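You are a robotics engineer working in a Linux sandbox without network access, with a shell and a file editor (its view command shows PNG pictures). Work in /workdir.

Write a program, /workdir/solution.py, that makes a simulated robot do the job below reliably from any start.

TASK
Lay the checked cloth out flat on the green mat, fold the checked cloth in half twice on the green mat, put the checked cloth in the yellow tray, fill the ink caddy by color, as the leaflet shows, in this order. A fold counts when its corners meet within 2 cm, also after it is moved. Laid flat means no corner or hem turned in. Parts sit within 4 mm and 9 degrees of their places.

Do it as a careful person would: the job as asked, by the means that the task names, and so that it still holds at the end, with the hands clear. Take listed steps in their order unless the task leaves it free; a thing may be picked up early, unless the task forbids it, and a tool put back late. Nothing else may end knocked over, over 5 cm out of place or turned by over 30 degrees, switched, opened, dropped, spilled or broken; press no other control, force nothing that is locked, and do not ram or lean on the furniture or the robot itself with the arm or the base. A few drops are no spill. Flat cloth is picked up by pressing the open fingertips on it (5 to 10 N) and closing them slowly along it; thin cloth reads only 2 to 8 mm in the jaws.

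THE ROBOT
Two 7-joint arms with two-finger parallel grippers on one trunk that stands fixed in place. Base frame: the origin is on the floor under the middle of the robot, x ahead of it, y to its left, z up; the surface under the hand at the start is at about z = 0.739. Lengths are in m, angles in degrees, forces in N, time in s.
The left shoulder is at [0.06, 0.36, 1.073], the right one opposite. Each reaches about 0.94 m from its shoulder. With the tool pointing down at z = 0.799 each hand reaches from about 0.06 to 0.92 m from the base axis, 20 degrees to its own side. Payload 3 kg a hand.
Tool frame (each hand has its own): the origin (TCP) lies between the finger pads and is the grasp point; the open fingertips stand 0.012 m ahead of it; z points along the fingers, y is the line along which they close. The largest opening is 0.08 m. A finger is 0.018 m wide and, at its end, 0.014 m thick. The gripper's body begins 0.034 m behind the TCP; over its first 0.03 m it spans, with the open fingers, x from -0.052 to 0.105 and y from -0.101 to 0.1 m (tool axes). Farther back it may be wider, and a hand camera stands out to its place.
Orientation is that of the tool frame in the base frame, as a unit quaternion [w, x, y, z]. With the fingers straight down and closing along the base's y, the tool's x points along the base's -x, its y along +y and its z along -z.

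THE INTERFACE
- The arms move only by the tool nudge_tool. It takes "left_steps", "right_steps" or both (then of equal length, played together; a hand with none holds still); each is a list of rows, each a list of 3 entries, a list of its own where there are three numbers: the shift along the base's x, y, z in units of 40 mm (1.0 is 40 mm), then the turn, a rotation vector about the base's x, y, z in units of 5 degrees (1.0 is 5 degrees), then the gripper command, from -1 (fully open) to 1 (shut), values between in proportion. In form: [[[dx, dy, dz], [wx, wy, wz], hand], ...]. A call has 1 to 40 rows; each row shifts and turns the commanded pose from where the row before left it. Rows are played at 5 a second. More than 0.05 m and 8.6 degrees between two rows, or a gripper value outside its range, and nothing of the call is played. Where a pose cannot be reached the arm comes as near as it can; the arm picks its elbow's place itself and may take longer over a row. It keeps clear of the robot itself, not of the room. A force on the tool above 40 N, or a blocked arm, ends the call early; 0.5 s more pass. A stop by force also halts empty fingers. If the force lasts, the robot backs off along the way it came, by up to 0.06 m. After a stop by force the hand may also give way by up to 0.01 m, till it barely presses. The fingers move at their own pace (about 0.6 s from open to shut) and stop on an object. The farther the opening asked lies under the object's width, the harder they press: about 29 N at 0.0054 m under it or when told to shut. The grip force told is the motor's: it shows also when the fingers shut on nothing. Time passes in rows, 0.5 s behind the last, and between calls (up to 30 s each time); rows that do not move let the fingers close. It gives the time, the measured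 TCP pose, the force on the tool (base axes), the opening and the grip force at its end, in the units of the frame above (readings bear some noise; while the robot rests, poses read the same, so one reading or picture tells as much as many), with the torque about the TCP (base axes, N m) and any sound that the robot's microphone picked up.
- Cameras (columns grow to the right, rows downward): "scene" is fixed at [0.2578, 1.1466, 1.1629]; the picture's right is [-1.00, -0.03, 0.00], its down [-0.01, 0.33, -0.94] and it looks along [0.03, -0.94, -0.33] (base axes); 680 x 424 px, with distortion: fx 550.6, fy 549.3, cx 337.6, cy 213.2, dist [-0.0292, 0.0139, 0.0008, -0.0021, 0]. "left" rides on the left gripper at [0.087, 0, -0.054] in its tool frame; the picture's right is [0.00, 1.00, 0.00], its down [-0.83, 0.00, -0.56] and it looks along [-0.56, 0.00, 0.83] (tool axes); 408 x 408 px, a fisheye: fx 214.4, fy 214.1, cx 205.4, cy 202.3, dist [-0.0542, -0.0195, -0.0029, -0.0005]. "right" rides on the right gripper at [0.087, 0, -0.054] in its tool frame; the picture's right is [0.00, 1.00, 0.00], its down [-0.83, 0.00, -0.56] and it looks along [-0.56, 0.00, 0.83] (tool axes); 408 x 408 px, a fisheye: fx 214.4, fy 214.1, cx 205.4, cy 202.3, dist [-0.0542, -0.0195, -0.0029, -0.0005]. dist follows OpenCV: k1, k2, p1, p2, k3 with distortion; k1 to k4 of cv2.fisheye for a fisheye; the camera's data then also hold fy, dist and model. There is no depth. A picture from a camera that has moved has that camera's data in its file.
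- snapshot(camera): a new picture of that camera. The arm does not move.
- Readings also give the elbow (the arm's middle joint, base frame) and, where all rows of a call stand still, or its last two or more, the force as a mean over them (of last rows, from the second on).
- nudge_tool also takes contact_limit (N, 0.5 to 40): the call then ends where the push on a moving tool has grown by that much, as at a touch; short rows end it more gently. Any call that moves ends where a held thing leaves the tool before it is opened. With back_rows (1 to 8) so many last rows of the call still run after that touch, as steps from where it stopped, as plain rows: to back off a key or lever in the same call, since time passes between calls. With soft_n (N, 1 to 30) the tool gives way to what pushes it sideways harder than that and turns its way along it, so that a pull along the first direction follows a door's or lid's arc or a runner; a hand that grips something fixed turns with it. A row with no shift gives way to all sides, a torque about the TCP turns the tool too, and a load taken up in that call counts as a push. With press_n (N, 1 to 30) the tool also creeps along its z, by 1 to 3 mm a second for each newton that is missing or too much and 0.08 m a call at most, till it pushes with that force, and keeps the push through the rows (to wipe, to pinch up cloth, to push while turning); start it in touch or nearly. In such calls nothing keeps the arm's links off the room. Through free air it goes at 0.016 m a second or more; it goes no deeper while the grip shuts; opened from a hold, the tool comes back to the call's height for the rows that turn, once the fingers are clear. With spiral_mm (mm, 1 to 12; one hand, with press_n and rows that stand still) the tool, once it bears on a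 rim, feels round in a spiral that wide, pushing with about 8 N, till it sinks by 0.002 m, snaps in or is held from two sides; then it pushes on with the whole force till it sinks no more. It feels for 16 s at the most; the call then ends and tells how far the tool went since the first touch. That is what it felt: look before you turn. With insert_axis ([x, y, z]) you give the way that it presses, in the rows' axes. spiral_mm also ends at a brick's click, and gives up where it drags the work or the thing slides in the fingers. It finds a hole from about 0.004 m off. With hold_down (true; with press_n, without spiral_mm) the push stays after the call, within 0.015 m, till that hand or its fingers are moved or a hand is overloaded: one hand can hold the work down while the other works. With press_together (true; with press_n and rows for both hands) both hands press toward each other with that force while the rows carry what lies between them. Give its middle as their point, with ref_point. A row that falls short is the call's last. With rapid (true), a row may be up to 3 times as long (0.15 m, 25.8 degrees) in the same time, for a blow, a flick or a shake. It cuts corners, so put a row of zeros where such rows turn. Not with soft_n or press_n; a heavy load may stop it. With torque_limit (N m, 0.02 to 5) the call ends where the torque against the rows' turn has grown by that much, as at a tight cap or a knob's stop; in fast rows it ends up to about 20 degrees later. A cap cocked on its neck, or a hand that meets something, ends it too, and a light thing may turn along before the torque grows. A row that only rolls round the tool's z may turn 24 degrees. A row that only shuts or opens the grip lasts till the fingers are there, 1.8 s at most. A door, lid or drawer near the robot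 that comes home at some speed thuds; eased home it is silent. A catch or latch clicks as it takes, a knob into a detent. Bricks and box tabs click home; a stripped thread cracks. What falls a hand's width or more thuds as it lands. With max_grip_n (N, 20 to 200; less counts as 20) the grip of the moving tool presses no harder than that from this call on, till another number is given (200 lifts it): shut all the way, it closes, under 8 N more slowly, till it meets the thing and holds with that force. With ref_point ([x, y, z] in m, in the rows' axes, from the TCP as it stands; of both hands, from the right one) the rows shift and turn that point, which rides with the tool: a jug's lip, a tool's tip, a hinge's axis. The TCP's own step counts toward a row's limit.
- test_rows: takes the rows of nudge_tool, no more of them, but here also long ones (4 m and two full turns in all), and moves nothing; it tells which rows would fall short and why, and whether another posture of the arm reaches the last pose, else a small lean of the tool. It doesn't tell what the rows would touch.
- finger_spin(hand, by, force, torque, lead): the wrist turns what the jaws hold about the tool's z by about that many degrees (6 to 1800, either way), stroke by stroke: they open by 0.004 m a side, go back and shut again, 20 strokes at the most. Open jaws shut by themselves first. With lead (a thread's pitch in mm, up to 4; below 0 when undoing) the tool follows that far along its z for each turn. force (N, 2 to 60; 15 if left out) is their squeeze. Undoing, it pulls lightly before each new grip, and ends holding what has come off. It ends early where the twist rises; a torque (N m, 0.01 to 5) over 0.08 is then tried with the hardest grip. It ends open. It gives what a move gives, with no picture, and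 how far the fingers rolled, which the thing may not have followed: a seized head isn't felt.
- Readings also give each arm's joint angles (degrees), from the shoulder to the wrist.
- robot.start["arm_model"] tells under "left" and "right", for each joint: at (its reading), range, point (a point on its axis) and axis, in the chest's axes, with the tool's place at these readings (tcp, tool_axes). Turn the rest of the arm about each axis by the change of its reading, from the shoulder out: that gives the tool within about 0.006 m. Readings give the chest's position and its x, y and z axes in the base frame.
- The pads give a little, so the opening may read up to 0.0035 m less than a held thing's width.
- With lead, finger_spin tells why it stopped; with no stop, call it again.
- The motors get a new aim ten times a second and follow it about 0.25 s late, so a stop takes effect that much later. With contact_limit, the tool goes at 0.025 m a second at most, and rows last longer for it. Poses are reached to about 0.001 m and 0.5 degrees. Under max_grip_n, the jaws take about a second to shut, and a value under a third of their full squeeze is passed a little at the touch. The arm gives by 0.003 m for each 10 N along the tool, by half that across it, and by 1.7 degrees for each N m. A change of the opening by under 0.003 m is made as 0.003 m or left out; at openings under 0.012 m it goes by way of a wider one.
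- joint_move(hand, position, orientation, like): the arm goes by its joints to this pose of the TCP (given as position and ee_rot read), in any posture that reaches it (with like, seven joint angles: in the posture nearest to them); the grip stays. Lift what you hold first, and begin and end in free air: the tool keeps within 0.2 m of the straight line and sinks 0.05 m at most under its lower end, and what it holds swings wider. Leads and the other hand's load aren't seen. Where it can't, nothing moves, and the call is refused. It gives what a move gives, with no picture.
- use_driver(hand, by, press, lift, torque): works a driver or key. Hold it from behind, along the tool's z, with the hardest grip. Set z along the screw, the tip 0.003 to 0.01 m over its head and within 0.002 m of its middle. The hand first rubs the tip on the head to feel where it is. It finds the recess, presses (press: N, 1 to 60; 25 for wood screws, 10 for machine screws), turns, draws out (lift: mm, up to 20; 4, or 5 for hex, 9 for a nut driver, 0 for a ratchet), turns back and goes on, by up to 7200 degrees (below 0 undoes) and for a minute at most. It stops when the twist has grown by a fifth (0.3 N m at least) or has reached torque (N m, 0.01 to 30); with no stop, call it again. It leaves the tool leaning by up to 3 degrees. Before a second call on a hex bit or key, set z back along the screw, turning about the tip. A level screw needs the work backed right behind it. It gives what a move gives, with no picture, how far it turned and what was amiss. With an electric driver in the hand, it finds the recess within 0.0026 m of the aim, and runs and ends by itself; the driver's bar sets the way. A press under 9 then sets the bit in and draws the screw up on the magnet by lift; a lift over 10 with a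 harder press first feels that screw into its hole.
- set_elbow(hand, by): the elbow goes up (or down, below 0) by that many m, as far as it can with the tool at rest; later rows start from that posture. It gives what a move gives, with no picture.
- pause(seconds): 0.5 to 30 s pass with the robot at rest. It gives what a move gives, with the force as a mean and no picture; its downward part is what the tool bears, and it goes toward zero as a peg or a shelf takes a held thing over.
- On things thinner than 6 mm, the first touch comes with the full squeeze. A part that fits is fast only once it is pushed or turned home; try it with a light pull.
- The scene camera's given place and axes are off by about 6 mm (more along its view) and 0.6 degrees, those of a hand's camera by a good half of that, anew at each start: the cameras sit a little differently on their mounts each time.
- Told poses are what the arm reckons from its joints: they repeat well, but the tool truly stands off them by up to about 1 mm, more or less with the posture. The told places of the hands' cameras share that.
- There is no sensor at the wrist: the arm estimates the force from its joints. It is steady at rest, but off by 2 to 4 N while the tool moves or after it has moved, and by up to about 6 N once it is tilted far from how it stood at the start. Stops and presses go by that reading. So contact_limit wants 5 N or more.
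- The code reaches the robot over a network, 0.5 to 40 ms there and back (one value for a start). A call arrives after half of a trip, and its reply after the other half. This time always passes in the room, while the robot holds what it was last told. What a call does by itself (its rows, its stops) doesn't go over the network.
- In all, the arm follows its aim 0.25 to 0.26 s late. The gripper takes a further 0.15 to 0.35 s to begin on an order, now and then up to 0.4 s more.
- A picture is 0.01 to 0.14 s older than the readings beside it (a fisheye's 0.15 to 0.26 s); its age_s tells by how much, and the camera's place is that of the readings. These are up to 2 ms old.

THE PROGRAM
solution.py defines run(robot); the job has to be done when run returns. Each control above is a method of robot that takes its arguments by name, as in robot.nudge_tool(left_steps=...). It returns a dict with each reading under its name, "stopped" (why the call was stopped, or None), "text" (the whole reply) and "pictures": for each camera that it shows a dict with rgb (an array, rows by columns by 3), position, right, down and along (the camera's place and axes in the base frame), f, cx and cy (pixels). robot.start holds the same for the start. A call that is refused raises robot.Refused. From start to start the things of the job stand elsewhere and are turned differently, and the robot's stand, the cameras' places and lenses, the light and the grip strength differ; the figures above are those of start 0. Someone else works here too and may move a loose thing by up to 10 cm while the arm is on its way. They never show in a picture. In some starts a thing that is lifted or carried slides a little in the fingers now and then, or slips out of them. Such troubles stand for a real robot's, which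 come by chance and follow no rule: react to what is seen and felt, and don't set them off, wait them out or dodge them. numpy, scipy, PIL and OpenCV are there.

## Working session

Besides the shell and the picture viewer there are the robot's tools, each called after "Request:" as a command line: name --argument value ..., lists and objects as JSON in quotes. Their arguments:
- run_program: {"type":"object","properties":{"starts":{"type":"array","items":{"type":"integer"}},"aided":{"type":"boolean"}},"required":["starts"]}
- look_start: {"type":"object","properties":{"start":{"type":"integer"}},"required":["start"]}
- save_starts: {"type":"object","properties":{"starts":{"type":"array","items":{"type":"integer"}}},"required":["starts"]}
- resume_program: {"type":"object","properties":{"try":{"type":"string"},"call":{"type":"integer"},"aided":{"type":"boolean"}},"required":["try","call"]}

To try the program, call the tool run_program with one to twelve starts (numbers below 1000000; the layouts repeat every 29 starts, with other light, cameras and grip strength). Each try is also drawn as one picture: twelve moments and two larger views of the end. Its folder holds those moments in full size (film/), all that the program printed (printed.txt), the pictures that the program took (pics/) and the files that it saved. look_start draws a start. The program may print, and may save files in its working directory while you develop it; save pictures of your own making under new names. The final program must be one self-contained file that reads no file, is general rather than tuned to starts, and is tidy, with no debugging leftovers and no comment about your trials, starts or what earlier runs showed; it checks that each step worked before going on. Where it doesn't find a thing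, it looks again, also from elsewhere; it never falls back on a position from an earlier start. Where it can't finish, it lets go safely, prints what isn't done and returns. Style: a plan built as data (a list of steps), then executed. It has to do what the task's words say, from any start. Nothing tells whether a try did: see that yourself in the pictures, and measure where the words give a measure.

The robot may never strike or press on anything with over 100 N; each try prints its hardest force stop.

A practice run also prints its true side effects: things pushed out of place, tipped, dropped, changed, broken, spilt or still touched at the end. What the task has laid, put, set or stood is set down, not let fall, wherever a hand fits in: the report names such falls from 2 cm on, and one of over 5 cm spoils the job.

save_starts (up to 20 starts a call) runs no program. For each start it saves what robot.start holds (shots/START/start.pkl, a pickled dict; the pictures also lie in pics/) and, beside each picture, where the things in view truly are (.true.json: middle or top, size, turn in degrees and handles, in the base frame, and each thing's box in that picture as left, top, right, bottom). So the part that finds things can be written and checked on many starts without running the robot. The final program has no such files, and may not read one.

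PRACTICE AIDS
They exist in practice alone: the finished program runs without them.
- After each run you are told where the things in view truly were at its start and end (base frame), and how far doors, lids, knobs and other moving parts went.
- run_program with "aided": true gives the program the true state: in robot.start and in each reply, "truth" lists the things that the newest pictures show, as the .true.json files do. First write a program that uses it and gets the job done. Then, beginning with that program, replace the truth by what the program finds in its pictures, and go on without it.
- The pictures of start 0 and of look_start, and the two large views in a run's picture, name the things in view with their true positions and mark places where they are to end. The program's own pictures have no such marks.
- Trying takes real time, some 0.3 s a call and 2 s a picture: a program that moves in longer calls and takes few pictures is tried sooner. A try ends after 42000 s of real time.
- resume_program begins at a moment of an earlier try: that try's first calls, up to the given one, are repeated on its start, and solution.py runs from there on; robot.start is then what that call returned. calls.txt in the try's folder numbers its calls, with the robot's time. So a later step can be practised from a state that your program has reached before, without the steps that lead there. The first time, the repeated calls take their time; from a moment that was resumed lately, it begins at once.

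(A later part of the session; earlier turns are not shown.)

```bash
cd /workdir && cat src/70_parts.py
```

```text
# ---------------------------------------------------------------- seeing the caddy and its parts

COLOURS = ("pink", "yellow", "blue")
WHITE, WOOD, GREEN, DARK, OWN, AIR = range(3, 9)
USUAL_PAINTS = np.array([[200, 125, 150], [180, 150, 30], [40, 60, 130], [160, 160, 160], [135, 100, 68],
                         [55, 110, 75]], np.float32)
CADDY_SIZE = np.array([0.158, 0.17])
CADDY_HEIGHT = 0.022
POCKET_DEPTH = 0.009
COLUMNS = (0.054, 0.0, -0.054)
BAR_ROWS = (0.0305, -0.0225)
BAR_SIZE = np.array([0.008, 0.032])
FINE, COARSE = 0.0005, 0.0012


class Kind:
    """A part's shape about its middle. The profile runs from the foot up: height, half width, paint up to there."""

    def __init__(self, name, row, grip, profile, square=False):
        self.name, self.row, self.square = name, row, square
        levels, self.halves, paints = np.array(profile).T
        self.height, self.width = levels[-1], 2 * self.halves.max()
        self.levels, self.grip, self.paints = levels - self.height / 2, grip - self.height / 2, paints.astype(int)
        around = heading(np.arange(0, 360, 22.5)).T
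        around /= self.half_width(around)[:, None]
        self.surface = np.concatenate([at(around * self.width_at(level) / 2, level)
                                       for level in np.linspace(self.levels[0], self.levels[-1], 8)])
        self.radius = np.linalg.norm(self.surface, axis=1).max()

    def width_at(self, level):
        return 2 * np.interp(level, self.levels, self.halves, 0, 0)

    def half_width(self, local):
        x, y = local[..., 0], local[..., 1]
        return np.maximum(np.abs(x), np.abs(y)) if self.square else np.hypot(x, y)

    def contains(self, local):
        return self.half_width(local) < self.width_at(local[..., 2]) / 2

    def paint_at(self, local):
        paints = self.paints[np.clip(np.searchsorted(self.levels, local[..., 2]), 0, len(self.levels) - 1)]
        if self.square:
            paints[(local[..., 2] > 0) & (np.abs(np.hypot(local[..., 0], local[..., 1]) - 0.0068) < 0.002)] = WHITE
        return np.where(self.contains(local), paints, AIR)

    def rest_height(self, r):
        return -r.apply(self.surface)[:, 2].min()

    def standing(self):
        return [turn(UP, yaw) for yaw in range(0, 90 if self.square else 1, 15)]

    def fallen(self):
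        tilts = {90: 360, 180: 90} if self.square else {62: 360, 92: 360}
        return [turn(UP, yaw) * turn([0, 1, 0], tilt) for tilt, period in tilts.items() for yaw in range(0, period, 20)]


REFILL = Kind("refill", row=0.054, grip=0.029, profile=[
    (0, 0.011, OWN), (0.011, 0.011, OWN), (0.026, 0.011, WHITE), (0.0335, 0.011, OWN), (0.039, 0.007, OWN),
    (0.0495, 0.007, WHITE), (0.060, 0.0025, WHITE)])
DAUBER = Kind("dauber", row=0.004, grip=0.038, profile=[
    (0, 0.014, OWN), (0.0065, 0.014, OWN), (0.0115, 0.014, WOOD), (0.019, 0.0085, WOOD), (0.0335, 0.011, OWN),
    (0.045, 0.011, OWN), (0.052, 0.006, OWN)])
CUBE = Kind("cube", row=-0.051, grip=0.0245, square=True, profile=[
    (0, 0.016, DARK), (0.007, 0.0165, DARK), (0.018, 0.0165, OWN), (0.021, 0.015, OWN)])
KINDS = (REFILL, DAUBER, CUBE)


@dataclass(eq=False)
class Part:
    """The pose is that of the part's middle; None while its place is unknown."""
    kind: Kind
    colour: int
    pose: Pose = None

    @property
    def name(self):
        return f"{COLOURS[self.colour]} {self.kind.name}"

    @property
    def pocket(self):
        return np.array([self.kind.row, COLUMNS[self.colour]])

    @property
    def axis(self):
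        return self.pose.r.apply(UP)

    @property
    def tilt(self):
        return np.degrees(np.arccos(np.clip(self.axis[2], -1, 1)))

    @property
    def upright(self):
        return self.tilt < 8

    def surface(self):
        return self.pose.p + self.pose.r.apply(self.kind.surface)


def chroma(rgb):
    """A colour's hue as a direction and its strength as a length."""
    red, green, blue = np.moveaxis(rgb, -1, 0)
    return np.stack([1.5 * (red - green), blue - green], -1) / (rgb.max(-1, keepdims=True) + 8)


def edge_field(image, faint):
    """Each pixel's edge as a vector at twice its angle, which comes near length 1 well above the faint slope."""
    down, right = np.gradient(image.astype(np.float32), axis=(0, 1))
    doubled = np.stack([(down ** 2 - right ** 2).sum(-1), 2 * (down * right).sum(-1)], -1)
    return doubled / ((down ** 2 + right ** 2).sum(-1, keepdims=True) + np.float32(faint ** 2))


def caddy_paints(local):
    """The paints of the empty caddy's top, at points in its own axes."""
    paints = np.where((np.abs(local) < CADDY_SIZE / 2).all(-1), WOOD, WHITE)
    for colour, column in enumerate(COLUMNS):
        for row in BAR_ROWS:
            paints[(np.abs(local - [row, column]) < BAR_SIZE / 2).all(-1)] = colour
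        for kind in KINDS:
            paints[kind.half_width(local - [kind.row, column]) < kind.width / 2 + 0.001] = colour
    return paints


@cache
def caddy_edges(swing):
    """The edges of the caddy's top when it is turned by swing: the crosswise ones and the lengthwise ones."""
    paints = caddy_paints(Grid(Rect(np.zeros(2), CADDY_SIZE + 0.008, -swing), FINE).xy)
    lines = edge_field(cv2.GaussianBlur((paints == WOOD) * 1.0, (0, 0), 1.5)[..., None], 0.6)
    return lines * (lines[..., :1] > 0), lines * (lines[..., :1] < 0)


def rough_caddy(table, picture):
    """The caddy's place from its pattern, and the colours that the paints have in this light; None if it isn't seen."""
    grid = Grid(Rect(picture.eye[:2], np.full(2, 0.6), table.mat.yaw), 0.003)
    rgb, seen = picture.colours(at(grid.xy, table.z + CADDY_HEIGHT))
    shades = chroma(without_cast(rgb, seen))
    shades[~seen] = 0
    best, caddy = 0.55, None
    for yaw in table.mat.yaw + np.arange(-180, 180, 3):
        patch = Grid(Rect(np.zeros(2), np.full(2, 0.201), table.mat.yaw - yaw), grid.cell)
        match = cv2.matchTemplate(shades, chroma(USUAL_PAINTS)[caddy_paints(patch.xy)], cv2.TM_CCOEFF_NORMED)
        if match.max() > best:
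            corner = np.array(np.unravel_index(match.argmax(), match.shape))
            best, caddy = match.max(), Rect(grid.world(corner + (patch.shape[0] - 1) / 2), CADDY_SIZE, yaw)
    if caddy is None:
        return None
    paints = caddy_paints(caddy.local(grid.xy))
    near = seen & (caddy.inset(grid.xy) > -0.03) & (table.mat.inset(grid.xy) < -0.005)
    samples = [rgb[grid.grown(near & (paints == paint), -0.003)] for paint in range(GREEN)]
    if min(map(len, samples)) < 20:
        return None
    palette = np.array([np.median(sample, 0) for sample in samples])
    return caddy, np.vstack([palette, USUAL_PAINTS[GREEN] * palette[WHITE] / USUAL_PAINTS[WHITE]])


class View:
    """A picture read as paints: for each pixel, how much it looks like each of them or like its surroundings."""

    def __init__(self, picture, palette):
        self.picture = picture
        balance = palette[WHITE].mean() / palette[WHITE]
        rgb = cv2.GaussianBlur(picture.rgb, (0, 0), 0.7) * balance
        self.tones = np.log(rgb + 20)
        shades, pure = chroma(rgb), chroma(palette * balance)[:, None, None]
        strength = np.clip((shades * pure).sum(-1) / ((pure ** 2).sum(-1) + 1e-6), 0.75, 1.4)
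        surroundings = chroma(cv2.medianBlur(picture.rgb.astype(np.uint8), 141) * balance)
        distances = ((shades - np.concatenate([strength[..., None] * pure, surroundings[None]])) ** 2).sum(-1)
        dark = np.clip(2.5 - 12 * rgb.max(-1) / np.percentile(rgb[picture.clear > 0], 85), 0, 1)
        *looks, self.plain = np.exp((distances.min(0) - distances) / 0.025) * (1 - dark)
        self.looks = np.array([*looks, dark], np.float32)
        self.free = self.gains = None

    def expect(self, paints, others=()):
        """Sets what each paint would explain beyond the expected ones, leaving out what other parts cover."""
        free = np.ones(self.plain.shape, np.uint8)
        for part in others:
            cv2.fillConvexPoly(free, cv2.convexHull(np.round(self.picture.pixels(part.surface())).astype(np.int32)), 0)
        self.free = cv2.erode(free, None, iterations=2) * self.picture.clear
        expected = np.take_along_axis(self.looks, np.broadcast_to(paints, free.shape)[None], 0)[0]
        self.gains = (self.looks - np.maximum(expected, self.plain)) * self.free
        self.gains[WHITE] = 0
        return self

    def expect_bare(self, table, caddy, others=()):
        pixels = np.stack(np.indices(self.plain.shape)[::-1], -1)
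        paints = caddy_paints(caddy.local(self.picture.on_level(pixels, table.z + CADDY_HEIGHT)))
        ground = self.picture.on_level(pixels, table.z)
        paints[(paints == WHITE) & (caddy.inset(ground) > 0)] = WOOD
        paints[(paints == WHITE) & (table.mat.inset(ground) > 0)] = GREEN
        return self.expect(paints, others)

    def read(self, image, points):
        return cv2.remap(image.astype(np.float32), self.picture.pixels(points).astype(np.float32), None, cv2.INTER_LINEAR)

    def blots(self, colour, z):
        """The spots of the level z where this colour shows and is not expected."""
        found = ndimage.binary_opening(self.gains[colour] > 0.4)
        count, _, stats, middles = cv2.connectedComponentsWithStats(found.astype(np.uint8))
        spots = self.picture.on_level(middles[1:][stats[1:, cv2.CC_STAT_AREA] > 40], z)
        return spots[np.linalg.norm(spots - self.picture.eye, axis=1) < 1.45 * (self.picture.eye[2] - z), :2]

    def fit_caddy(self, caddy, z):
        """The caddy's place near the given one, and the share of its lengthwise or crosswise edges, if less, that show."""
        grid = Grid(Rect(caddy.centre, CADDY_SIZE + 0.022, caddy.yaw), FINE)
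        free = self.read(self.free, at(grid.xy, z))
        edges = edge_field(self.read(self.tones, at(grid.xy, z)), 0.08) * free[..., None]
        fits = []
        for swing in np.arange(-3, 3.1, 0.5):
            shares = np.array([cv2.matchTemplate(edges, lines, cv2.TM_CCORR)
                               / (cv2.matchTemplate(free, np.linalg.norm(lines, axis=-1), cv2.TM_CCORR) + 25)
                               for lines in caddy_edges(swing)])
            both = shares.mean(0)
            peak = ndimage.center_of_mass(np.exp((both - both.max()) / 0.02))
            moved = Rect(caddy.world((peak - (np.array(both.shape) - 1) / 2) * FINE), CADDY_SIZE, caddy.yaw + swing)
            fits.append((both.max(), moved, shares.min(0).flat[both.argmax()]))
        return max(fits, key=lambda fit: fit[0])[1:]


class Window:
    """A small square of a view about a point, in which a part's drawing is tried at many places at once."""

    def __init__(self, view, centre, half, cell):
        self.eye, self.centre, self.cell = view.picture.eye, centre, cell
        self.along = unit(centre - self.eye)
        across = unit(np.cross(self.along, view.picture.axes[:, 1]))
        self.axes = np.array([across, np.cross(self.along, across)])
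        points = self.points(half)
        self.free = view.read(view.free, points)
        self.gains = [view.read(gain, points) for gain in view.gains]
        self.blur = max(0.7, np.linalg.norm(centre - self.eye) / view.picture.focal[0] / cell)
        self.edges = edge_field(view.read(view.tones, points), 0.05 / self.blur) * self.free[..., None]

    def points(self, half):
        steps = np.arange(-round(half / self.cell), round(half / self.cell) + 1) * self.cell
        return self.centre + np.stack(np.meshgrid(steps, steps, indexing="ij"), -1) @ self.axes

    def drawing(self, kind, r):
        """The paints that the part would show at the window's centre."""
        points = self.points(kind.radius + 0.003)
        rays = (points - self.eye) / np.linalg.norm(self.centre - self.eye) @ r.as_matrix()
        points = (points - self.centre) @ r.as_matrix()
        depths = np.full(points.shape[:2] + (1,), kind.radius)
        for depth in np.arange(kind.radius, -kind.radius, -self.cell):
            depths[kind.contains(points + depth * rays)] = depth
        return kind.paint_at(points + depths * rays)

    def evidence(self, part, r, middles):
        """For each place of the part's middle: painted area borne out and in view, outline borne out and in view."""
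        paints = self.drawing(part.kind, r)
        masks = {paint: (paints == paint).astype(np.float32) for paint in (OWN, WOOD, DARK, WHITE, AIR)}
        lines = edge_field(cv2.GaussianBlur(np.dstack(list(masks.values())), (0, 0), self.blur), 1 / self.blur)

        def tried(image, pattern):
            return cv2.matchTemplate(image, pattern, cv2.TM_CCORR) * self.cell ** 2

        painted = sum(tried(self.gains[part.colour if paint == OWN else paint], masks[paint]) for paint in (OWN, WOOD, DARK))
        totals = [painted, tried(self.free, masks[OWN] + masks[WOOD] + masks[DARK]),
                  tried(self.edges, lines), tried(self.free, np.linalg.norm(lines, axis=-1))]
        rays = middles - self.eye
        shifts = rays * ((self.centre - self.eye) @ self.along / (rays @ self.along))[:, None] @ self.axes.T
        index = shifts / self.cell + (len(painted) - 1) / 2
        return np.array([ndimage.map_coordinates(total, index.T, order=1, mode="nearest") for total in totals])


@dataclass
class Match:
    """How well a pose explains the pictures: the shares of the part's paint and of its outline that they bear out."""
    pose: Pose
    paint: float
    outline: float

    @property
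    def score(self):
        return 0.3 * self.paint + self.outline


def best_match(views, part, turns, xy, floor, reach, cell):
    """The best of the part's poses that rest on the floor within reach of xy, turned in one of the given ways."""
    spots = Grid(Rect(xy, np.full(2, 2 * reach), 0.0), 0.7 * cell).xy.reshape(-1, 2)
    centre = at(xy, floor + part.kind.rest_height(turns[0]))
    windows = [Window(view, centre, part.kind.radius + 1.5 * reach + 0.008, cell) for view in views]
    windows = [window for window in windows if window.free.mean() > 0.1] or windows[:1]
    matches = []
    for r in turns:
        middles = at(spots, floor + part.kind.rest_height(r))
        area, shown, outline, drawn = sum(window.evidence(part, r, middles) for window in windows)
        tries = Match(None, area / (shown + 5e-5), outline / (drawn + 5e-6))
        k = tries.score.argmax()
        matches.append(Match(Pose(middles[k], r), tries.paint[k], tries.outline[k]))
    return max(matches, key=lambda match: match.score)


def refined(views, part, match, floor, cell):
    """The match improved by small turns of the part."""
    for step in (8.0, 4.0, 2.0):
        r = match.pose.r
        swings = [turn(UP, 0)]
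        if part.kind.square or r.apply(UP)[2] < 0.99:
            swings += [turn(UP, step), turn(UP, -step)]
        if not part.kind.square and r.apply(UP)[2] < 0.99:
            swings += [turn(np.cross(UP, r.apply(UP)), angle) for angle in (step, -step)]
        if len(swings) > 1 or step == 2.0:
            match = best_match(views, part, [swing * r for swing in swings], match.pose.p[:2], floor, 0.004, cell)
    return match
```

```bash
cd /workdir && cat src/80_caddy.py
```

```text
# ---------------------------------------------------------------- filling the caddy

def hand_clearance(pose, opening, points, floor):
    """How far the fingers and the gripper's body stay from the points, and the body from the floor."""
    x, y, z = pose.r.inv().apply(points - pose.p).T
    low, high = BODY_CORNERS.min(0), BODY_CORNERS.max(0)
    thickness = np.clip(FINGER_THICKNESS + 0.33 * (FINGERTIP - z), FINGER_THICKNESS, 0.027)
    fingers = np.maximum.reduce([np.abs(x) - 0.0105, np.abs(y) - opening / 2 - thickness, z - FINGERTIP + 0.008])
    body = np.maximum.reduce([low[0] - x, x - high[0], np.abs(y) - high[1], z - high[2]])
    return min(fingers.min(), body.min(), pose.p[2] + pose.r.apply(BODY_CORNERS)[:, 2].min() - floor)


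class Caddy:
    """Knows where the caddy and its parts are."""
    EXPECTED = ((0.1, -0.33), (0.02, -0.22), (0.02, -0.45), (0.1, 0.0), (-0.1, -0.33), (0.1, -0.55))
    SEARCH_ROUNDS = (((-0.07, 0.0), (-0.19, 0.075), (-0.19, -0.075)),
                     ((-0.2, -0.2), (-0.05, -0.17), (0.06, -0.08), (0.06, 0.08), (-0.05, 0.17), (-0.2, 0.2)),
                     ((-0.2, 0.33), (-0.03, 0.31), (-0.25, 0.0), (-0.03, -0.31), (-0.2, -0.33)))

    def __init__(self, table):
        self.table, self.arms = table, table.arms
        self.parts = [Part(kind, colour) for kind in KINDS for colour in range(len(COLOURS))]
        self.seated = []
        self.hand = self.rect = self.palette = None

    @property
    def top(self):
        return self.table.z + CADDY_HEIGHT

    def loose(self):
        return [part for part in self.parts if part not in self.seated]

    def others(self, part=None):
        return [other for other in self.parts if other is not part and other.pose]

    def seat_of(self, part):
        return Pose(at(self.rect.world(part.pocket), self.top - POCKET_DEPTH + part.kind.height / 2), turn(UP, self.rect.yaw))

    def floor_at(self, xy):
        if self.rect.inset(xy) > 0:
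            return self.top
        return self.table.mat_z if self.table.mat.inset(xy) > 0 else self.table.z

    def obstacles(self, part):
        """Points on the other parts, on the caddy and on a slope behind it, where the leaflet stands."""
        slope = Grid(Rect(np.array([0.2, 0.2]), np.array([0.2, 0.7]), 0.0), 0.015).xy.reshape(-1, 2)
        return np.concatenate([at(Grid(self.rect, 0.006).xy.reshape(-1, 2), self.top),
                               at(self.rect.world(slope), self.table.z + LEAFLET_SLOPE * (slope[:, 0] - 0.1)),
                               *(other.surface() for other in self.others(part))])

    def view(self):
        return View(self.arms.picture(self.hand), self.palette)

    def look_at(self, local, height=0.2):
        return View(self.table.look_at(self.hand, self.rect.world(local), height, self.table.mat.yaw), self.palette)

    def follow(self, view):
        """Corrects the caddy's place by a view; tells whether the caddy is still about where it was."""
        rect, share = view.expect(WOOD, self.others()).fit_caddy(self.rect, self.top)
        if share < 0.3:
            return False
        self.rect = rect
        for part in self.seated:
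            part.pose = self.seat_of(part)
        return True

    def find(self):
        table = self.table
        spots = ([self.rect.centre] if self.rect else []) + list(table.mat.world(self.EXPECTED))
        for spot in spots:
            hand = self.hand or table.nearer_hand(spot)
            picture = table.look_at(hand, spot, 0.22, table.mat.yaw)
            found = rough_caddy(table, picture)
            if found:
                self.hand, self.rect = hand, found[0]
                self.palette = found[1] if self.palette is None else self.palette
                if self.follow(View(picture, self.palette)):
                    return
        raise Trouble("the caddy is not to be seen")

    def fit_camera(self):
        """Turns the hand over the caddy, and corrects the camera's mount so that all its views agree."""
        arms, hand = self.arms, self.hand
        pictures, corners = [], []
        for swing, ahead, height in ((-55, 0.0, 0.1), (0, 0.09, 0.15), (0, 0.02, 0.1), (55, 0.0, 0.1), (120, 0.0, 0.11)):
            yaw = self.rect.yaw - swing * SIDE[hand]
            pose = Pose(at(self.rect.centre + ahead * heading(yaw), self.table.z + height), facing(yaw))
            view = View(self.table.look_from(hand, pose), self.palette).expect(WOOD)
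            z, rect, share = max(((z, *view.fit_caddy(self.rect, z)) for z in self.top + np.arange(-3, 4) * 0.0015),
                                 key=lambda fit: fit[2])
            if share > 0.3:
                pictures.append(view.picture)
                corners.append(view.picture.pixels(at(rect.world(self.rect.local(self.rect.corners()) * 0.6), z)))

        def misses(v):
            rect = Rect(self.rect.centre + v[:2] / 100, CADDY_SIZE * 0.6, self.rect.yaw + 3 * v[2])
            for picture in pictures:
                picture.remount(v[3:] * MOUNT_SPREAD)
            return np.r_[np.ravel([picture.pixels(at(rect.corners(), self.top)) for picture in pictures]) - np.ravel(corners), 0.8 * v]

        if len(pictures) >= 4:
            arms.mount[hand] = least_squares(misses, np.zeros(9), loss="soft_l1").x[3:] * MOUNT_SPREAD

    def candidates(self, views, colour):
        """The spots where a part of this colour may be."""
        spots = []
        for xy in np.concatenate([view.blots(colour, self.table.z + 0.025) for view in views]):
            if self.table.mat.local(xy)[0] < 0.22 and all(np.linalg.norm(xy - spot) > 0.015 for spot in spots):
                spots.append(xy)
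        return spots

    def identify(self, views, fallen, least_outline):
        """Gives each part whose place is unknown the pose that the views bear out best, if any."""
        for view in views:
            view.expect_bare(self.table, self.rect, self.others())
        offers = []
        for part in (part for part in self.parts if part.pose is None):
            turns = part.kind.standing() + (part.kind.fallen() if fallen else [])
            for xy in self.candidates(views, part.colour):
                near = sorted(views, key=lambda view: np.linalg.norm(view.picture.eye[:2] - xy))[:3]
                floors = {self.floor_at(xy + shift) for shift in 0.012 * heading(np.arange(0, 360, 90)).T}
                for floor in floors:
                    match = best_match(near, part, turns, xy, floor, 0.025 if fallen else 0.018, COARSE)
                    if match.paint > 0.1 and match.outline > 0.3:
                        offers.append((part, refined(near, part, match, floor, COARSE)))
        for part, match in sorted(offers, key=lambda offer: -offer[1].paint - offer[1].outline):
            taken = any(np.linalg.norm((other.pose.p - match.pose.p)[:2]) < 0.021 for other in self.others())
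            if part.pose is None and not taken and match.paint > 0.15 and match.outline > least_outline:
                part.pose = match.pose

    def find_parts(self):
        """Finds all parts that are not in their pockets: where they were last, then farther and farther about the caddy."""
        last_seen = []
        for part in self.loose():
            if part.pose and all(np.linalg.norm(self.rect.local(part.pose.p) - spot) > 0.07 for spot in last_seen):
                last_seen += list(self.rect.local(part.pose.p) + [[0.02, 0.045], [0.02, -0.045]])
            part.pose = None
        views = []
        for spots in filter(len, (last_seen, *self.SEARCH_ROUNDS)):
            views += [self.look_at(local) for local in spots]
            for fallen, least_outline in ((False, 0.48), (True, 0.55)):
                self.identify(views, fallen, least_outline)
                if all(part.pose for part in self.parts):
                    return
        self.identify(views, fallen=True, least_outline=0.38)

    def confirm_loose(self, part):
        """Corrects the part's place by a close look; tells whether it is still there."""
        views = [self.view().expect_bare(self.table, self.rect, self.others(part))]
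        floor = part.pose.p[2] - part.kind.rest_height(part.pose.r)
        match = best_match(views, part, [part.pose.r], part.pose.p[:2], floor, 0.005, COARSE)
        match = refined(views, part, match, floor, FINE)
        if match.score < 0.42:
            return False
        part.pose = match.pose
        return True

    def confirm_seated(self, part, views):
        seat = self.seat_of(part)
        for view in views:
            view.expect_bare(self.table, self.rect, self.others(part))
        match = best_match(views, part, [seat.r], seat.p[:2], self.top - POCKET_DEPTH, 0.0045, FINE)
        return match.outline + 0.15 * match.paint > (0.55 if part.kind.square else 0.3)

    def note_seated(self, part):
        """Counts the part as seated; tells whether a look from where the hand is bears that out."""
        self.seated.append(part)
        part.pose = self.seat_of(part)
        view = self.view()
        return self.follow(view) and self.confirm_seated(part, [view])

    def inspect(self):
        """Finds the caddy anew, and goes on counting as seated only the parts that are seen in their pockets."""
        self.find()
        if self.seated:
            views = [self.look_at((-0.07, aside), 0.18) for aside in (0.035, -0.035)]
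            self.seated = [part for part in self.seated if self.confirm_seated(part, views)]

    def take_stock(self):
        self.inspect()
        if self.loose():
            self.find_parts()


@dataclass
class Transfer:
    """A way to move a part: the pose to take it in, and the hand's orientation as it is put down."""
    part: Part
    pick: Pose
    r: Rotation
    strain: float
    spot: np.ndarray = None


class Filler:
    """The step of the job that puts the parts into the caddy."""
    LEANS = (0, 7, -7, 14, -14, 21, -22, -30, -40, -50)
    HOVER = 0.1
    SLACK = 0.014

    def __init__(self, table):
        self.table, self.arms, self.caddy = table, table.arms, Caddy(table)

    @property
    def hand(self):
        return self.caddy.hand

    def over(self, pose):
        return pose.raised(max(self.table.z + self.HOVER - pose.p[2], 0.055))

    def grip_width(self, part):
        return part.kind.width if part.kind.square else part.kind.width_at(part.kind.grip)

    def strain(self, pose, opening, obstacles):
        """How awkward a pose is for the hand; infinite where it cannot be had."""
        clearance = hand_clearance(pose, opening, obstacles, self.table.z)
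        if clearance < 0.0015 or self.arms.reserve(self.hand, pose, self.over(pose)) < 0.008:
            return np.inf
        return (max(1 - clearance / 0.012, 0) * 2 + np.hypot(*pose.r.apply(UP)[:2]) * 3
                + (wrap(pose.yaw - self.caddy.rect.yaw) / 150) ** 2)

    def picks(self, part):
        """The poses that the part can be taken in, each with its strain."""
        kind, obstacles = part.kind, self.caddy.obstacles(part)
        floor = part.pose.p[2] - kind.rest_height(part.pose.r)
        if kind.square:
            yaws = [angle_of(axis) + flip for axis in part.pose.r.as_matrix().T[:2] if abs(axis[2]) < 0.2 for flip in (90, 270)]
        else:
            yaws = self.caddy.rect.yaw + np.arange(0, 360, 15) if part.upright else angle_of(part.axis) + np.array([0, 180])
        poses = []
        for r in (facing(yaw, lean) for yaw, lean in product(yaws, self.LEANS)):
            if kind.square and part.upright:
                poses.append(on_tips(part.pose.p, part.pose.p[2] + kind.grip - FINGERTIP, r))
            else:
                spot = part.pose.p + part.axis * (0.0 if kind.square else kind.grip)
                poses.append(Pose(at(spot, max(spot[2], on_tips(spot, floor + 0.002, r).p[2])), r))
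        for higher in (0.0, 0.004, 0.008):
            options = [(pose.raised(higher), self.strain(pose.raised(higher), self.grip_width(part) + self.SLACK, obstacles))
                       for pose in poses]
            if any(strain < np.inf for _, strain in options) or kind.square:
                break
        return [(pose, strain) for pose, strain in options if strain < np.inf]

    def holding_pose(self, part, pick, r, xy, floor):
        """The hand's pose, turned to r, when the part taken at pick rests on the floor at xy."""
        swing = r * pick.r.inv()
        return Pose(at(xy, floor + part.kind.rest_height(swing * part.pose.r)) + swing.apply(pick.p - part.pose.p), r)

    def into_pocket(self, part):
        """The easiest transfer of the part straight into its pocket, or None."""
        caddy, obstacles, options = self.caddy, self.caddy.obstacles(part), []
        for pick, strain in self.picks(part) if part.upright else ():
            for swing in (0, 90, -90, 180) if part.kind.square else (0, 20, -20, 45, -45):
                r = turn(UP, caddy.rect.yaw + swing - pick.yaw) * pick.r
                place = self.holding_pose(part, pick, r, caddy.rect.world(part.pocket), caddy.top - POCKET_DEPTH)
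                options.append(Transfer(part, pick, r, strain + self.strain(place, self.grip_width(part) + 0.006, obstacles)))
        return min((option for option in options if option.strain < np.inf), key=lambda option: option.strain, default=None)

    def free_spot(self, part):
        """A spot of the mat with room about it, near the part and at an easy distance for the arm."""
        mat = self.table.mat
        spots = Grid(Rect(mat.centre, mat.size - [0.17, 0.1], mat.yaw), 0.02).xy.reshape(-1, 2)
        room = np.minimum(cKDTree(self.caddy.obstacles(part)[:, :2]).query(spots)[0], 0.14)
        return spots[np.argmin(np.abs(np.linalg.norm(spots - self.arms.shoulder[self.hand][:2], axis=1) - 0.52)
                               + 0.3 * np.linalg.norm(spots - part.pose.p[:2], axis=1) - 3 * room)]

    def onto_mat(self, part):
        """The easiest transfer of the part to the mat, or None. A fallen part is raised there, or laid ready for that."""
        obstacles, spot, options = self.caddy.obstacles(part), self.free_spot(part), []
        bearing = self.arms.bearing(self.hand, spot)
        picks = sorted(self.picks(part), key=lambda option: option[1])
        for pick, strain in picks[:1] if part.upright else picks:
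            for swing, lean in product((0, 60, -60, 120, 180), [None] if part.upright else range(-56, 31, 4)):
                yaw = bearing - swing * SIDE[self.hand]
                r = turn(UP, yaw - pick.yaw) * pick.r if lean is None else facing(yaw, lean)
                axis = (r * pick.r.inv()).apply(part.axis)
                tilt = np.degrees(np.arccos(np.clip(axis[2], -1, 1)))
                amiss = tilt if tilt < max(part.tilt - 65, 20) else 200 + abs(tilt - 90) + 60 * axis[:2] @ heading(bearing)
                place = self.holding_pose(part, pick, r, spot, self.table.mat_z)
                options.append(Transfer(part, pick, r, strain + amiss / 2 + self.strain(place, 0.05, obstacles), spot))
        return min((option for option in options if option.strain < np.inf), key=lambda option: option.strain, default=None)

    def next_transfer(self):
        """The next move: fallen parts are stood up, then the kinds go in in the leaflet's order, past what is in the way."""
        loose = self.caddy.loose()
        known = [part for part in loose if part.pose]
        due = [part for part in known if part.kind is loose[0].kind]
        if not due:
            raise Trouble(f"the {loose[0].name} is not to be seen")
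        distance = {part: np.linalg.norm(part.pose.p - due[0].pose.p) for part in known}
        in_the_way = sorted((part for part in known if 0 < distance[part] < 0.13), key=distance.get)
        for way, parts in ((self.onto_mat, [part for part in known if not part.upright]), (self.into_pocket, due),
                           (self.onto_mat, due), *((self.onto_mat, [part]) for part in in_the_way)):
            options = [option for option in map(way, parts) if option]
            if options:
                return min(options, key=lambda option: option.strain)
        raise Trouble(f"the fingers find no way to the {due[0].name}")

    def check_hold(self, part):
        if abs(self.arms.opening(self.hand) - self.grip_width(part)) > 0.0065:
            raise Trouble(f"the {part.name} is not in the fingers")

    def take(self, transfer):
        """Takes the part after a close look, and makes the transfer's pick the pose that it was taken in."""
        arms, hand, part = self.arms, self.hand, transfer.part
        self.table.make_room(hand, part.pose.p)
        self.table.travel({hand: self.over(transfer.pick)}, self.grip_width(part) + self.SLACK, self.HOVER)
        seen = part.pose
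        if not self.caddy.confirm_loose(part):
            raise Trouble(f"the {part.name} is no longer where it was")
        swing = turn(UP, (part.pose.r * seen.r.inv()).as_rotvec(degrees=True)[2])
        pick = transfer.pick.turned(swing, seen.p).shifted(at(part.pose.p - seen.p, 0))
        arms.move({hand: self.over(pick).raised(-0.01)}, 0.05, within=0.0015)
        if arms.touch_down(hand, pick, 7.0, 0.025):
            raise Trouble(f"the fingers met something beside the {part.name}")
        arms.set_opening([hand], 0.0)
        transfer.pick = arms.pose(hand)
        closing = transfer.pick.r.apply([0, 1, 0])
        part.pose = part.pose.shifted(closing * (closing @ (transfer.pick.p - part.pose.p)))
        self.check_hold(part)

    def carry(self, transfer, goal):
        """Takes the held part to the hand's goal, just high enough over what stands on the way."""
        arms, hand, part = self.arms, self.hand, transfer.part
        start, obstacles = arms.pose(hand), self.caddy.obstacles(part)
        beside = cKDTree(np.linspace(start.p[:2], goal.p[:2], 40)).query(obstacles[:, :2])[0]
        hanging = transfer.pick.p[2] - part.pose.p[2] + (part.kind.height / 2 if part.upright else part.kind.radius)
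        z = max(obstacles[beside < 0.032, 2].max(initial=self.table.mat_z) + hanging + 0.015,
                obstacles[beside < 0.05, 2].max(initial=self.table.mat_z) + FINGERTIP + 0.012, start.p[2], goal.p[2])
        self.table.make_room(hand, goal.p)
        self.table.travel({hand: goal}, clearance=z - self.table.z, speed=0.15)
        self.check_hold(part)

    def let_go(self, wider):
        arms, hand = self.arms, self.hand
        arms.set_opening([hand], arms.opening(hand) + wider)
        arms.move({hand: self.over(arms.pose(hand))}, 0.1)

    def set_down(self, transfer):
        """Sets the held part on the mat, where it settles on its foot if it is upright enough."""
        spot = self.free_spot(transfer.part) if transfer.spot is None else transfer.spot
        place = self.holding_pose(transfer.part, transfer.pick, transfer.r, spot, self.table.mat_z)
        self.carry(transfer, place.raised(0.025))
        self.arms.touch_down(self.hand, place.raised(-0.003), 5.0)
        transfer.part.pose = transfer.part.pose.shifted(at(spot - transfer.part.pose.p[:2], 0))
        self.let_go(0.02)

    def insert(self, transfer):
        """Lowers the held part into its pocket, feeling for it if need be; tells whether it went in."""
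        arms, hand, caddy, part = self.arms, self.hand, self.caddy, transfer.part
        yaw = caddy.rect.yaw

        def place():
            r = turn(UP, caddy.rect.yaw - yaw) * transfer.r
            return self.holding_pose(part, transfer.pick, r, caddy.rect.world(part.pocket), caddy.top - POCKET_DEPTH)

        def sunk():
            return arms.pose(hand).p[2] < place().p[2] + 0.0025

        self.carry(transfer, place().raised(POCKET_DEPTH + 0.035))
        if not caddy.follow(caddy.view()):
            caddy.find()
            self.carry(transfer, place().raised(POCKET_DEPTH + 0.035))
        arms.move({hand: place().raised(POCKET_DEPTH + 0.015)}, 0.05, within=0.001)
        arms.touch_down(hand, place().raised(-0.001), 6.0)
        if not sunk():
            arms.play({hand: [(arms.pose(hand), 0.0)] * 3}, press_n=8, spiral_mm=6, insert_axis=[0, 0, -1])
        self.check_hold(part)
        return sunk()

    def move(self, transfer):
        """Does a transfer; tells whether the part went into its pocket."""
        self.take(transfer)
        if transfer.spot is not None or not self.insert(transfer):
            self.set_down(transfer)
            return False
        self.let_go(0.007)
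        return True

    def fill(self):
        caddy = self.caddy
        if caddy.rect is None:
            caddy.find()
            caddy.fit_camera()
        caddy.take_stock()
        for _ in range(2 * len(caddy.parts)):
            if not caddy.loose():
                return
            transfer = self.next_transfer()
            if not (self.move(transfer) and caddy.note_seated(transfer.part)):
                caddy.take_stock()

    def is_filled(self):
        self.caddy.inspect()
        return not self.caddy.loose()
```

```bash
cd /workdir && cat exp/dev.py exp/devc.py exp/e45.py exp/e31.py; cat tools/build.sh tools/st.sh tools/lg.sh tools/sv.sh tools/ed.py
```

```text
# ---- development hooks
import pickle, os, time, sys, traceback
_T0 = time.time(); _N = [0]; TRUTH = {}
np.set_printoptions(precision=4, suppress=True, linewidth=200)
def log(*a):
    with open('log.txt', 'a') as f: print(*a, file=f)
_picture = Arms.picture
def _pic(self, hand):
    o = self.robot.snapshot(camera=hand)
    for t in o.get('truth') or []: TRUTH.setdefault(t['name'], {}).update(t)
    p = Picture(o["pictures"][hand], self.pose(hand), self.opening(hand), self.mount[hand])
    names = [f.name for f in traceback.extract_stack()[:-1] if f.filename == __file__ or 'solution' in f.filename]
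    names = [n for n in names if n not in ('run', 'look_at', 'look_from', '<listcomp>', '<lambda>', '_w')]
    _N[0] += 1; p.number = _N[0]
    pickle.dump(dict(o, tool=(p.tool.p, p.tool.r.as_quat()), opening=p.opening, mount=self.mount[hand], clock=self.state['clock'], table=getattr(self, 'tab', None) and self.tab.mat and (self.tab.mat.centre, self.tab.mat.size, self.tab.mat.yaw, self.tab.mat_z)),
                open('snap%03d_%s_%s.pkl' % (_N[0], hand[0], '.'.join(names[-2:])), 'wb'))
    return p
Arms.picture = _pic
_play = Arms.play
def _pl(self, tracks, **k):
    s = _play(self, tracks, **k)
    extra = [l for l in self.state['text'].split('\n') if not l.startswith(('stops so far', 'left_', 'right_', 'chest', 'clock', 'left joints', 'right joints'))]
    with open('moves.txt', 'a') as f:
        print('%.1f' % self.state['clock'], '%.0f' % (time.time() - _T0), '.'.join(x.name for x in traceback.extract_stack()[-5:-1]), k, *[(h, len(t), t[-1][0].p, self.pose(h).p, '%.1f' % self.pose(h).gap(t[-1][0])[1], self.opening(h), self.state[h + '_gripper_force'], self.state[h + '_contact_force'], self.state[h + '_joint angles']) for h, t in tracks.items()], extra, file=f)
    if extra and 'as much as was asked' not in extra[0] and not ('press_n' in k and 'left the tool' in extra[0]): log('   !! %.1f' % self.state['clock'], '.'.join(x.name for x in traceback.extract_stack()[-4:-1]), ' | '.join(extra)[:110])
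    return s
Arms.play = _pl
_tinit = Table.__init__
def _ti(self, arms): _tinit(self, arms); arms.tab = self
Table.__init__ = _ti
_survey = Table.survey
def _sv(self):
    key = '/workdir/exp/cal_%s.pkl' % os.getcwd().split('start')[-1]
    if self.arms.robot.start.get('clock', 1) > 0:
        c, s, y, self.mat_z, self.arms.mount = pickle.load(open(key, 'rb')); self.mat = Rect(c, s, y)
        self.arms.asked_opening = {h: self.arms.opening(h) if self.arms.state[h + '_gripper_force'] < 2 else 0 for h in HANDS}
        return
    _survey(self)
    pickle.dump((self.mat.centre, self.mat.size, self.mat.yaw, self.mat_z, self.arms.mount), open(key, 'wb'))
    log('survey', self.mat, '%.4f' % self.mat_z, self.arms.mount, TRUTH.get('green mat'))
Table.survey = _sv
def true_cloth():
    return np.array(TRUTH['checked cloth']['own_corners']) if 'checked cloth' in TRUTH else None
def mm(v): return str((np.asarray(v) * 1000).round().astype(int).tolist()).replace(' ', '')
def variant():
    k = int(open('/workdir/exp/k').read()); open('/workdir/exp/k', 'w').write(str(k + 1)); return k
def scene(a, tag='', focus=None, zoom=70, quietly=False):
    o = a.robot.snapshot(camera='scene')
    for t in o.get('truth') or []: TRUTH.setdefault(t['name'], {}).update(t)
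    _N[0] += 1
    c = TRUTH.get('checked cloth')
    if focus is None and c: focus = np.array(c['centre']) + [0, 0, 0.02]
    pickle.dump(dict(o, focus=focus, zoom=zoom), open('snap%03d_s_%s.pkl' % (_N[0], tag), 'wb'))
    if c and tag and not quietly: log('  #%d %s' % (_N[0], tag), (true_cloth() * 1000).round().astype(int).tolist(), 'top', c['top_z'], 'open', c['lies_open'])
    return true_cloth()
def quiet(f):
    def _w(robot):
        try: f(robot)
        except Exception as e:
            open('crash.txt', 'w').write(traceback.format_exc()); print('CRASH', repr(e), [(x.name, x.lineno) for x in traceback.extract_tb(e.__traceback__)[-4:]])
    return _w
def fold_report():
    c = true_cloth() * 1000
    m, t = TRUTH['green mat'], TRUTH.get('yellow tray')
    ref = t if t and np.linalg.norm(c.mean(0)[:2] / 1000 - (t.get('centre') or t['top'])[:2]) < 0.14 else m
    c = np.c_[Rect(np.zeros(2), 0, wrap(ref['yaw'], 90)).local(c), c[:, 2]]
    D = np.linalg.norm(c[:, None] - c, axis=-1); P = np.linalg.norm((c[:, None] - c)[..., :2], axis=-1)
    if D.max() < 90: return 'ALL4 %.0f ' % D.max() + mm((c[[2, 3, 0]] - c[1]) / 1000)
    for pairs in (((0, 1), (3, 2)), ((0, 3), (1, 2))):
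        if max(D[p] for p in pairs) < 90: return 'HALF ' + mm([(c[i] - c[j]) / 1000 for i, j in pairs])
    return 'sides ' + str([int(D[i, i - 1]) for i in range(4)])
def watch(cls, name, pic=True):
    f = getattr(cls, name)
    def _w(self, *a, **k):
        try: return f(self, *a, **k)
        finally:
            ar = self.arms
            aided = 'truth' in ar.robot.start
            if aided: scene(ar, name, quietly=True)
            log('%.0f' % ar.state['clock'], 'c%d' % _CALLS[0], '#%d' % _N[0], name, *[round(ar.opening(h) * 1000, 1) for h in HANDS if 0 < ar.opening(h) < 0.012], *([fold_report(), 'top %.0f' % (1000 * (TRUTH['checked cloth']['top_z'] - ar.tab.mat_z)), TRUTH['checked cloth']['lies_open']] if aided else []))
    setattr(cls, name, _w)
_CALLS = [0]
_ainit = Arms.__init__
class _Counted:
    def __init__(s, r): s._r = r
    def __getattr__(s, n):
        v = getattr(s._r, n)
        if n in ('start', 'Refused'): return v
        _CALLS[0] += 1; return v
def _ai(self, robot): _ainit(self, _Counted(robot))
Arms.__init__ = _ai
_sinit = Sight.__init__
def _si(self, table, pictures, *a, **k):
    _sinit(self, table, pictures, *a, **k); r = self.rect
    log('   sight', [p.number for p in pictures], 'at', mm(table.mat.local(r.centre)), 'size', mm(r.size), 'yaw %.1f' % (r.yaw - table.mat.yaw), 'area %.2f' % (self.area / CLOTH_SIDE ** 2), 'gaps', mm(self.corner_gaps()))
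Sight.__init__ = _si
_follow = Sight.follow
def _fo(self, frame, outline):
    m = _follow(self, frame, outline); log('   follow', mm(frame.local(m.world([0.15, 0])) - [0.15, 0]), '%.1f' % (m.yaw - frame.yaw)); return m
Sight.follow = _fo
for _n in ('pinch', 'unpleat', 'pat', 'slide', 'let_go'): watch(Fingers, _n)
watch(Fingers, 'take_overhang')
START = int(os.getcwd().split('start')[-1])
def closeup(t, xy, yaw, hand=None, h=0.022):
    a = t.arms; r = facing(yaw, 22)
    pose = on_tips(np.asarray(xy)[:2] + 0.005 * heading(yaw), t.mat_z + h, r)
    hand = hand or max(HANDS, key=lambda k: min(a.reserve(k, pose), 0.05) + 0.001 * SIDE[k])
    if a.reserve(hand, pose) < 0.01: return
    t.make_room(hand, xy); t.travel({hand: pose}, FULL_OPENING); a.picture(hand)
PRESS=8
_ch=Cloth.choose_hold
def _c(self,*a):
    r=_ch(self,*a);log('   hold',r[0].hand,r[0].yaw,r[0].lean,'%.2f'%r[1],r[2]);return r
Cloth.choose_hold=_c
_to=Fingers.take_overhang
def _t(self,hold,*a):
    try: _to(self,hold,*a)
    finally: self.arms.picture(hold.hand);log('   tilt %.0f'%np.degrees(np.arccos(-self.arms.pose(hold.hand).r.apply(UP)[2])))
Fingers.take_overhang=_t
def rep(a,tag):
    scene(a,tag,quietly=True);log('%.0f'%a.state['clock'],'c%d'%_CALLS[0],'#%d'%_N[0],tag,fold_report(),'top %.0f'%(1000*(TRUTH['checked cloth']['top_z']-a.tab.mat_z)))
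def d_press(t,f,xy,yaw,force,rows=10,opening=0.0,floor=None,to=None,hands=HANDS):
    a=t.arms; floor=t.mat_z if floor is None else floor
    hand,rs=t.stance([xy]+([to] if to is not None else []),[yaw],hands); r=rs[0]
    t.make_room(hand,xy)
    p={hand:on_tips(xy,floor,r)}
    f.hover(p,opening);f.land(p)
    s=a.pose(hand); d=at(to-xy,0) if to is not None else np.zeros(3)
    a.play({hand:[(Pose(s.p+d*k,r),opening) for k in np.r_[0,np.linspace(0,1,rows)]]},press_n=force,insert_axis=[0,0,-1])
    rep(a,'  down')
    a.lift([hand],0.04)
class _S:
    def smooth(self, start, end, floor, hands=HANDS):
        """Smooths the cloth from start to end, in strokes of one finger while the other holds it down."""
        ahead, length = unit(end - start), np.linalg.norm(end - start) - FINGER_THICKNESS
        strokes = int(np.ceil(length / FULL_OPENING))
        stride = length / strokes
        spots = [start + ahead * (FINGER_THICKNESS / 2 + stride * k) for k in range(strokes)]
        hand, rs = self.table.stance([xy + ahead * stride / 4 for xy in spots], [angle_of(ahead) + 90], hands)
        self.table.make_room(hand, min(start, end, key=lambda xy: SIDE[hand] * xy[1]))
        for xy, r in zip(spots, rs):
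            pose = {hand: on_tips(xy, floor, r)}
            self.hover(pose, 0.002, 0.09 if xy is spots[0] else 0.0)
            self.land(pose)
            self.arms.play({hand: [(self.arms.pose(hand).shifted(at(ahead, 0) * opening / 2), opening)
                                   for opening in np.linspace(0.01, stride, 9)]}, press_n=PRESS, insert_axis=[0, 0, -1])
            self.arms.lift([hand], self.HOVER)

Fingers.smooth=_S.smooth
ASIDE=-0.005;SHIFT=0.0;ARC=0.11
PATS=[[-0.055,0.0],[-0.055,-0.055],[-0.055,0.055],[-0.01,0.06],[0.035,0.06]]
LAY=([-0.056,-0.04,0.005,0.085],[0.012,0.055,0.12,0.165])
def run(robot):
    a=Arms(robot);t=Table(a);t.survey();c=Cloth(t);t.find_edge()
    c.lay_flat();c.fold_once()
    c.stow(c.fold_again())
def run(robot):
    a=Arms(robot);t=Table(a);t.survey();f=Filler(t)
    for k in range(2):
        try:
            f.fill()
            if f.is_filled(): log('FILLED %.0f'%a.state['clock']);break
        except Trouble as e:
            log('TROUBLE',e)
            if a.asked_opening[f.hand]==0: f.let_go(0.02)
#!/bin/bash
# build.sh [extra files appended]
cd /workdir; cat src/*.py "$@" > solution.py; cat src/*.py > tools/sol.py
if [ $# -gt 0 ]; then echo 'run = quiet(run)' >> solution.py; fi
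python3 -m py_compile solution.py
#!/bin/bash
cd /workdir; for d in runs/$1*; do echo "${d#runs/}: $(grep -E "${2:-take_overhang|released| pat |!!|TROUBLE}" $d/log.txt | sed -E 's/^[0-9]+ c[0-9]+ #[0-9]+ //;s/ 0\.[0-9]+$//;s/take_overhang ([0-9.]*).*/grip \1/;s/ALL4 //;s/released ([0-9]+).* top/rel \1 top/;s/\],\[/ /g;s/\[\[/(/;s/\]\]/)/' | cut -c1-70| paste -sd'|')"; done
#!/bin/bash
cd /workdir; for d in runs/$1*; do echo == $d; grep -v ^survey $d/log.txt | grep -E "${2:-.}" | cut -c1-170; done
#!/bin/bash
# sv.sh RUN regex [size] [cols]
cd /workdir/tools; rm -f ../v/a.png; python3 sn.py -s ${3:-380} -c ${4:-4} $1,$(ls ../runs/$1*/ | grep '^snap' | grep -E "$2" | cut -c5-7 | sed 's/^0*//' | paste -sd,)
def sub(f,a,b):
    f='/workdir/src/'+[x for x in __import__('os').listdir('/workdir/src') if x.startswith(f)][0] if len(f)==2 else f
    s=open(f).read(); assert s.count(a)==1,(f,a,s.count(a)); open(f,'w').write(s.replace(a,b))
def fn(f,name,new):
    """replace a def (method or function) by new text"""
    import re
    f='/workdir/src/'+[x for x in __import__('os').listdir('/workdir/src') if x.startswith(f)][0] if len(f)==2 else f
    s=open(f).read(); ms=list(re.finditer(r'^( *)def %s\(.*\n(?:(?:\1 +.*)?\n)*'%name,s,re.M)); assert len(ms)==1,(name,len(ms)); m=ms[0]
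    tail=m.group(0)[len(m.group(0).rstrip('\n')):]
    open(f,'w').write(s[:m.start()]+(new.strip('\n')+tail if new.strip() else '')+s[m.end():])
```

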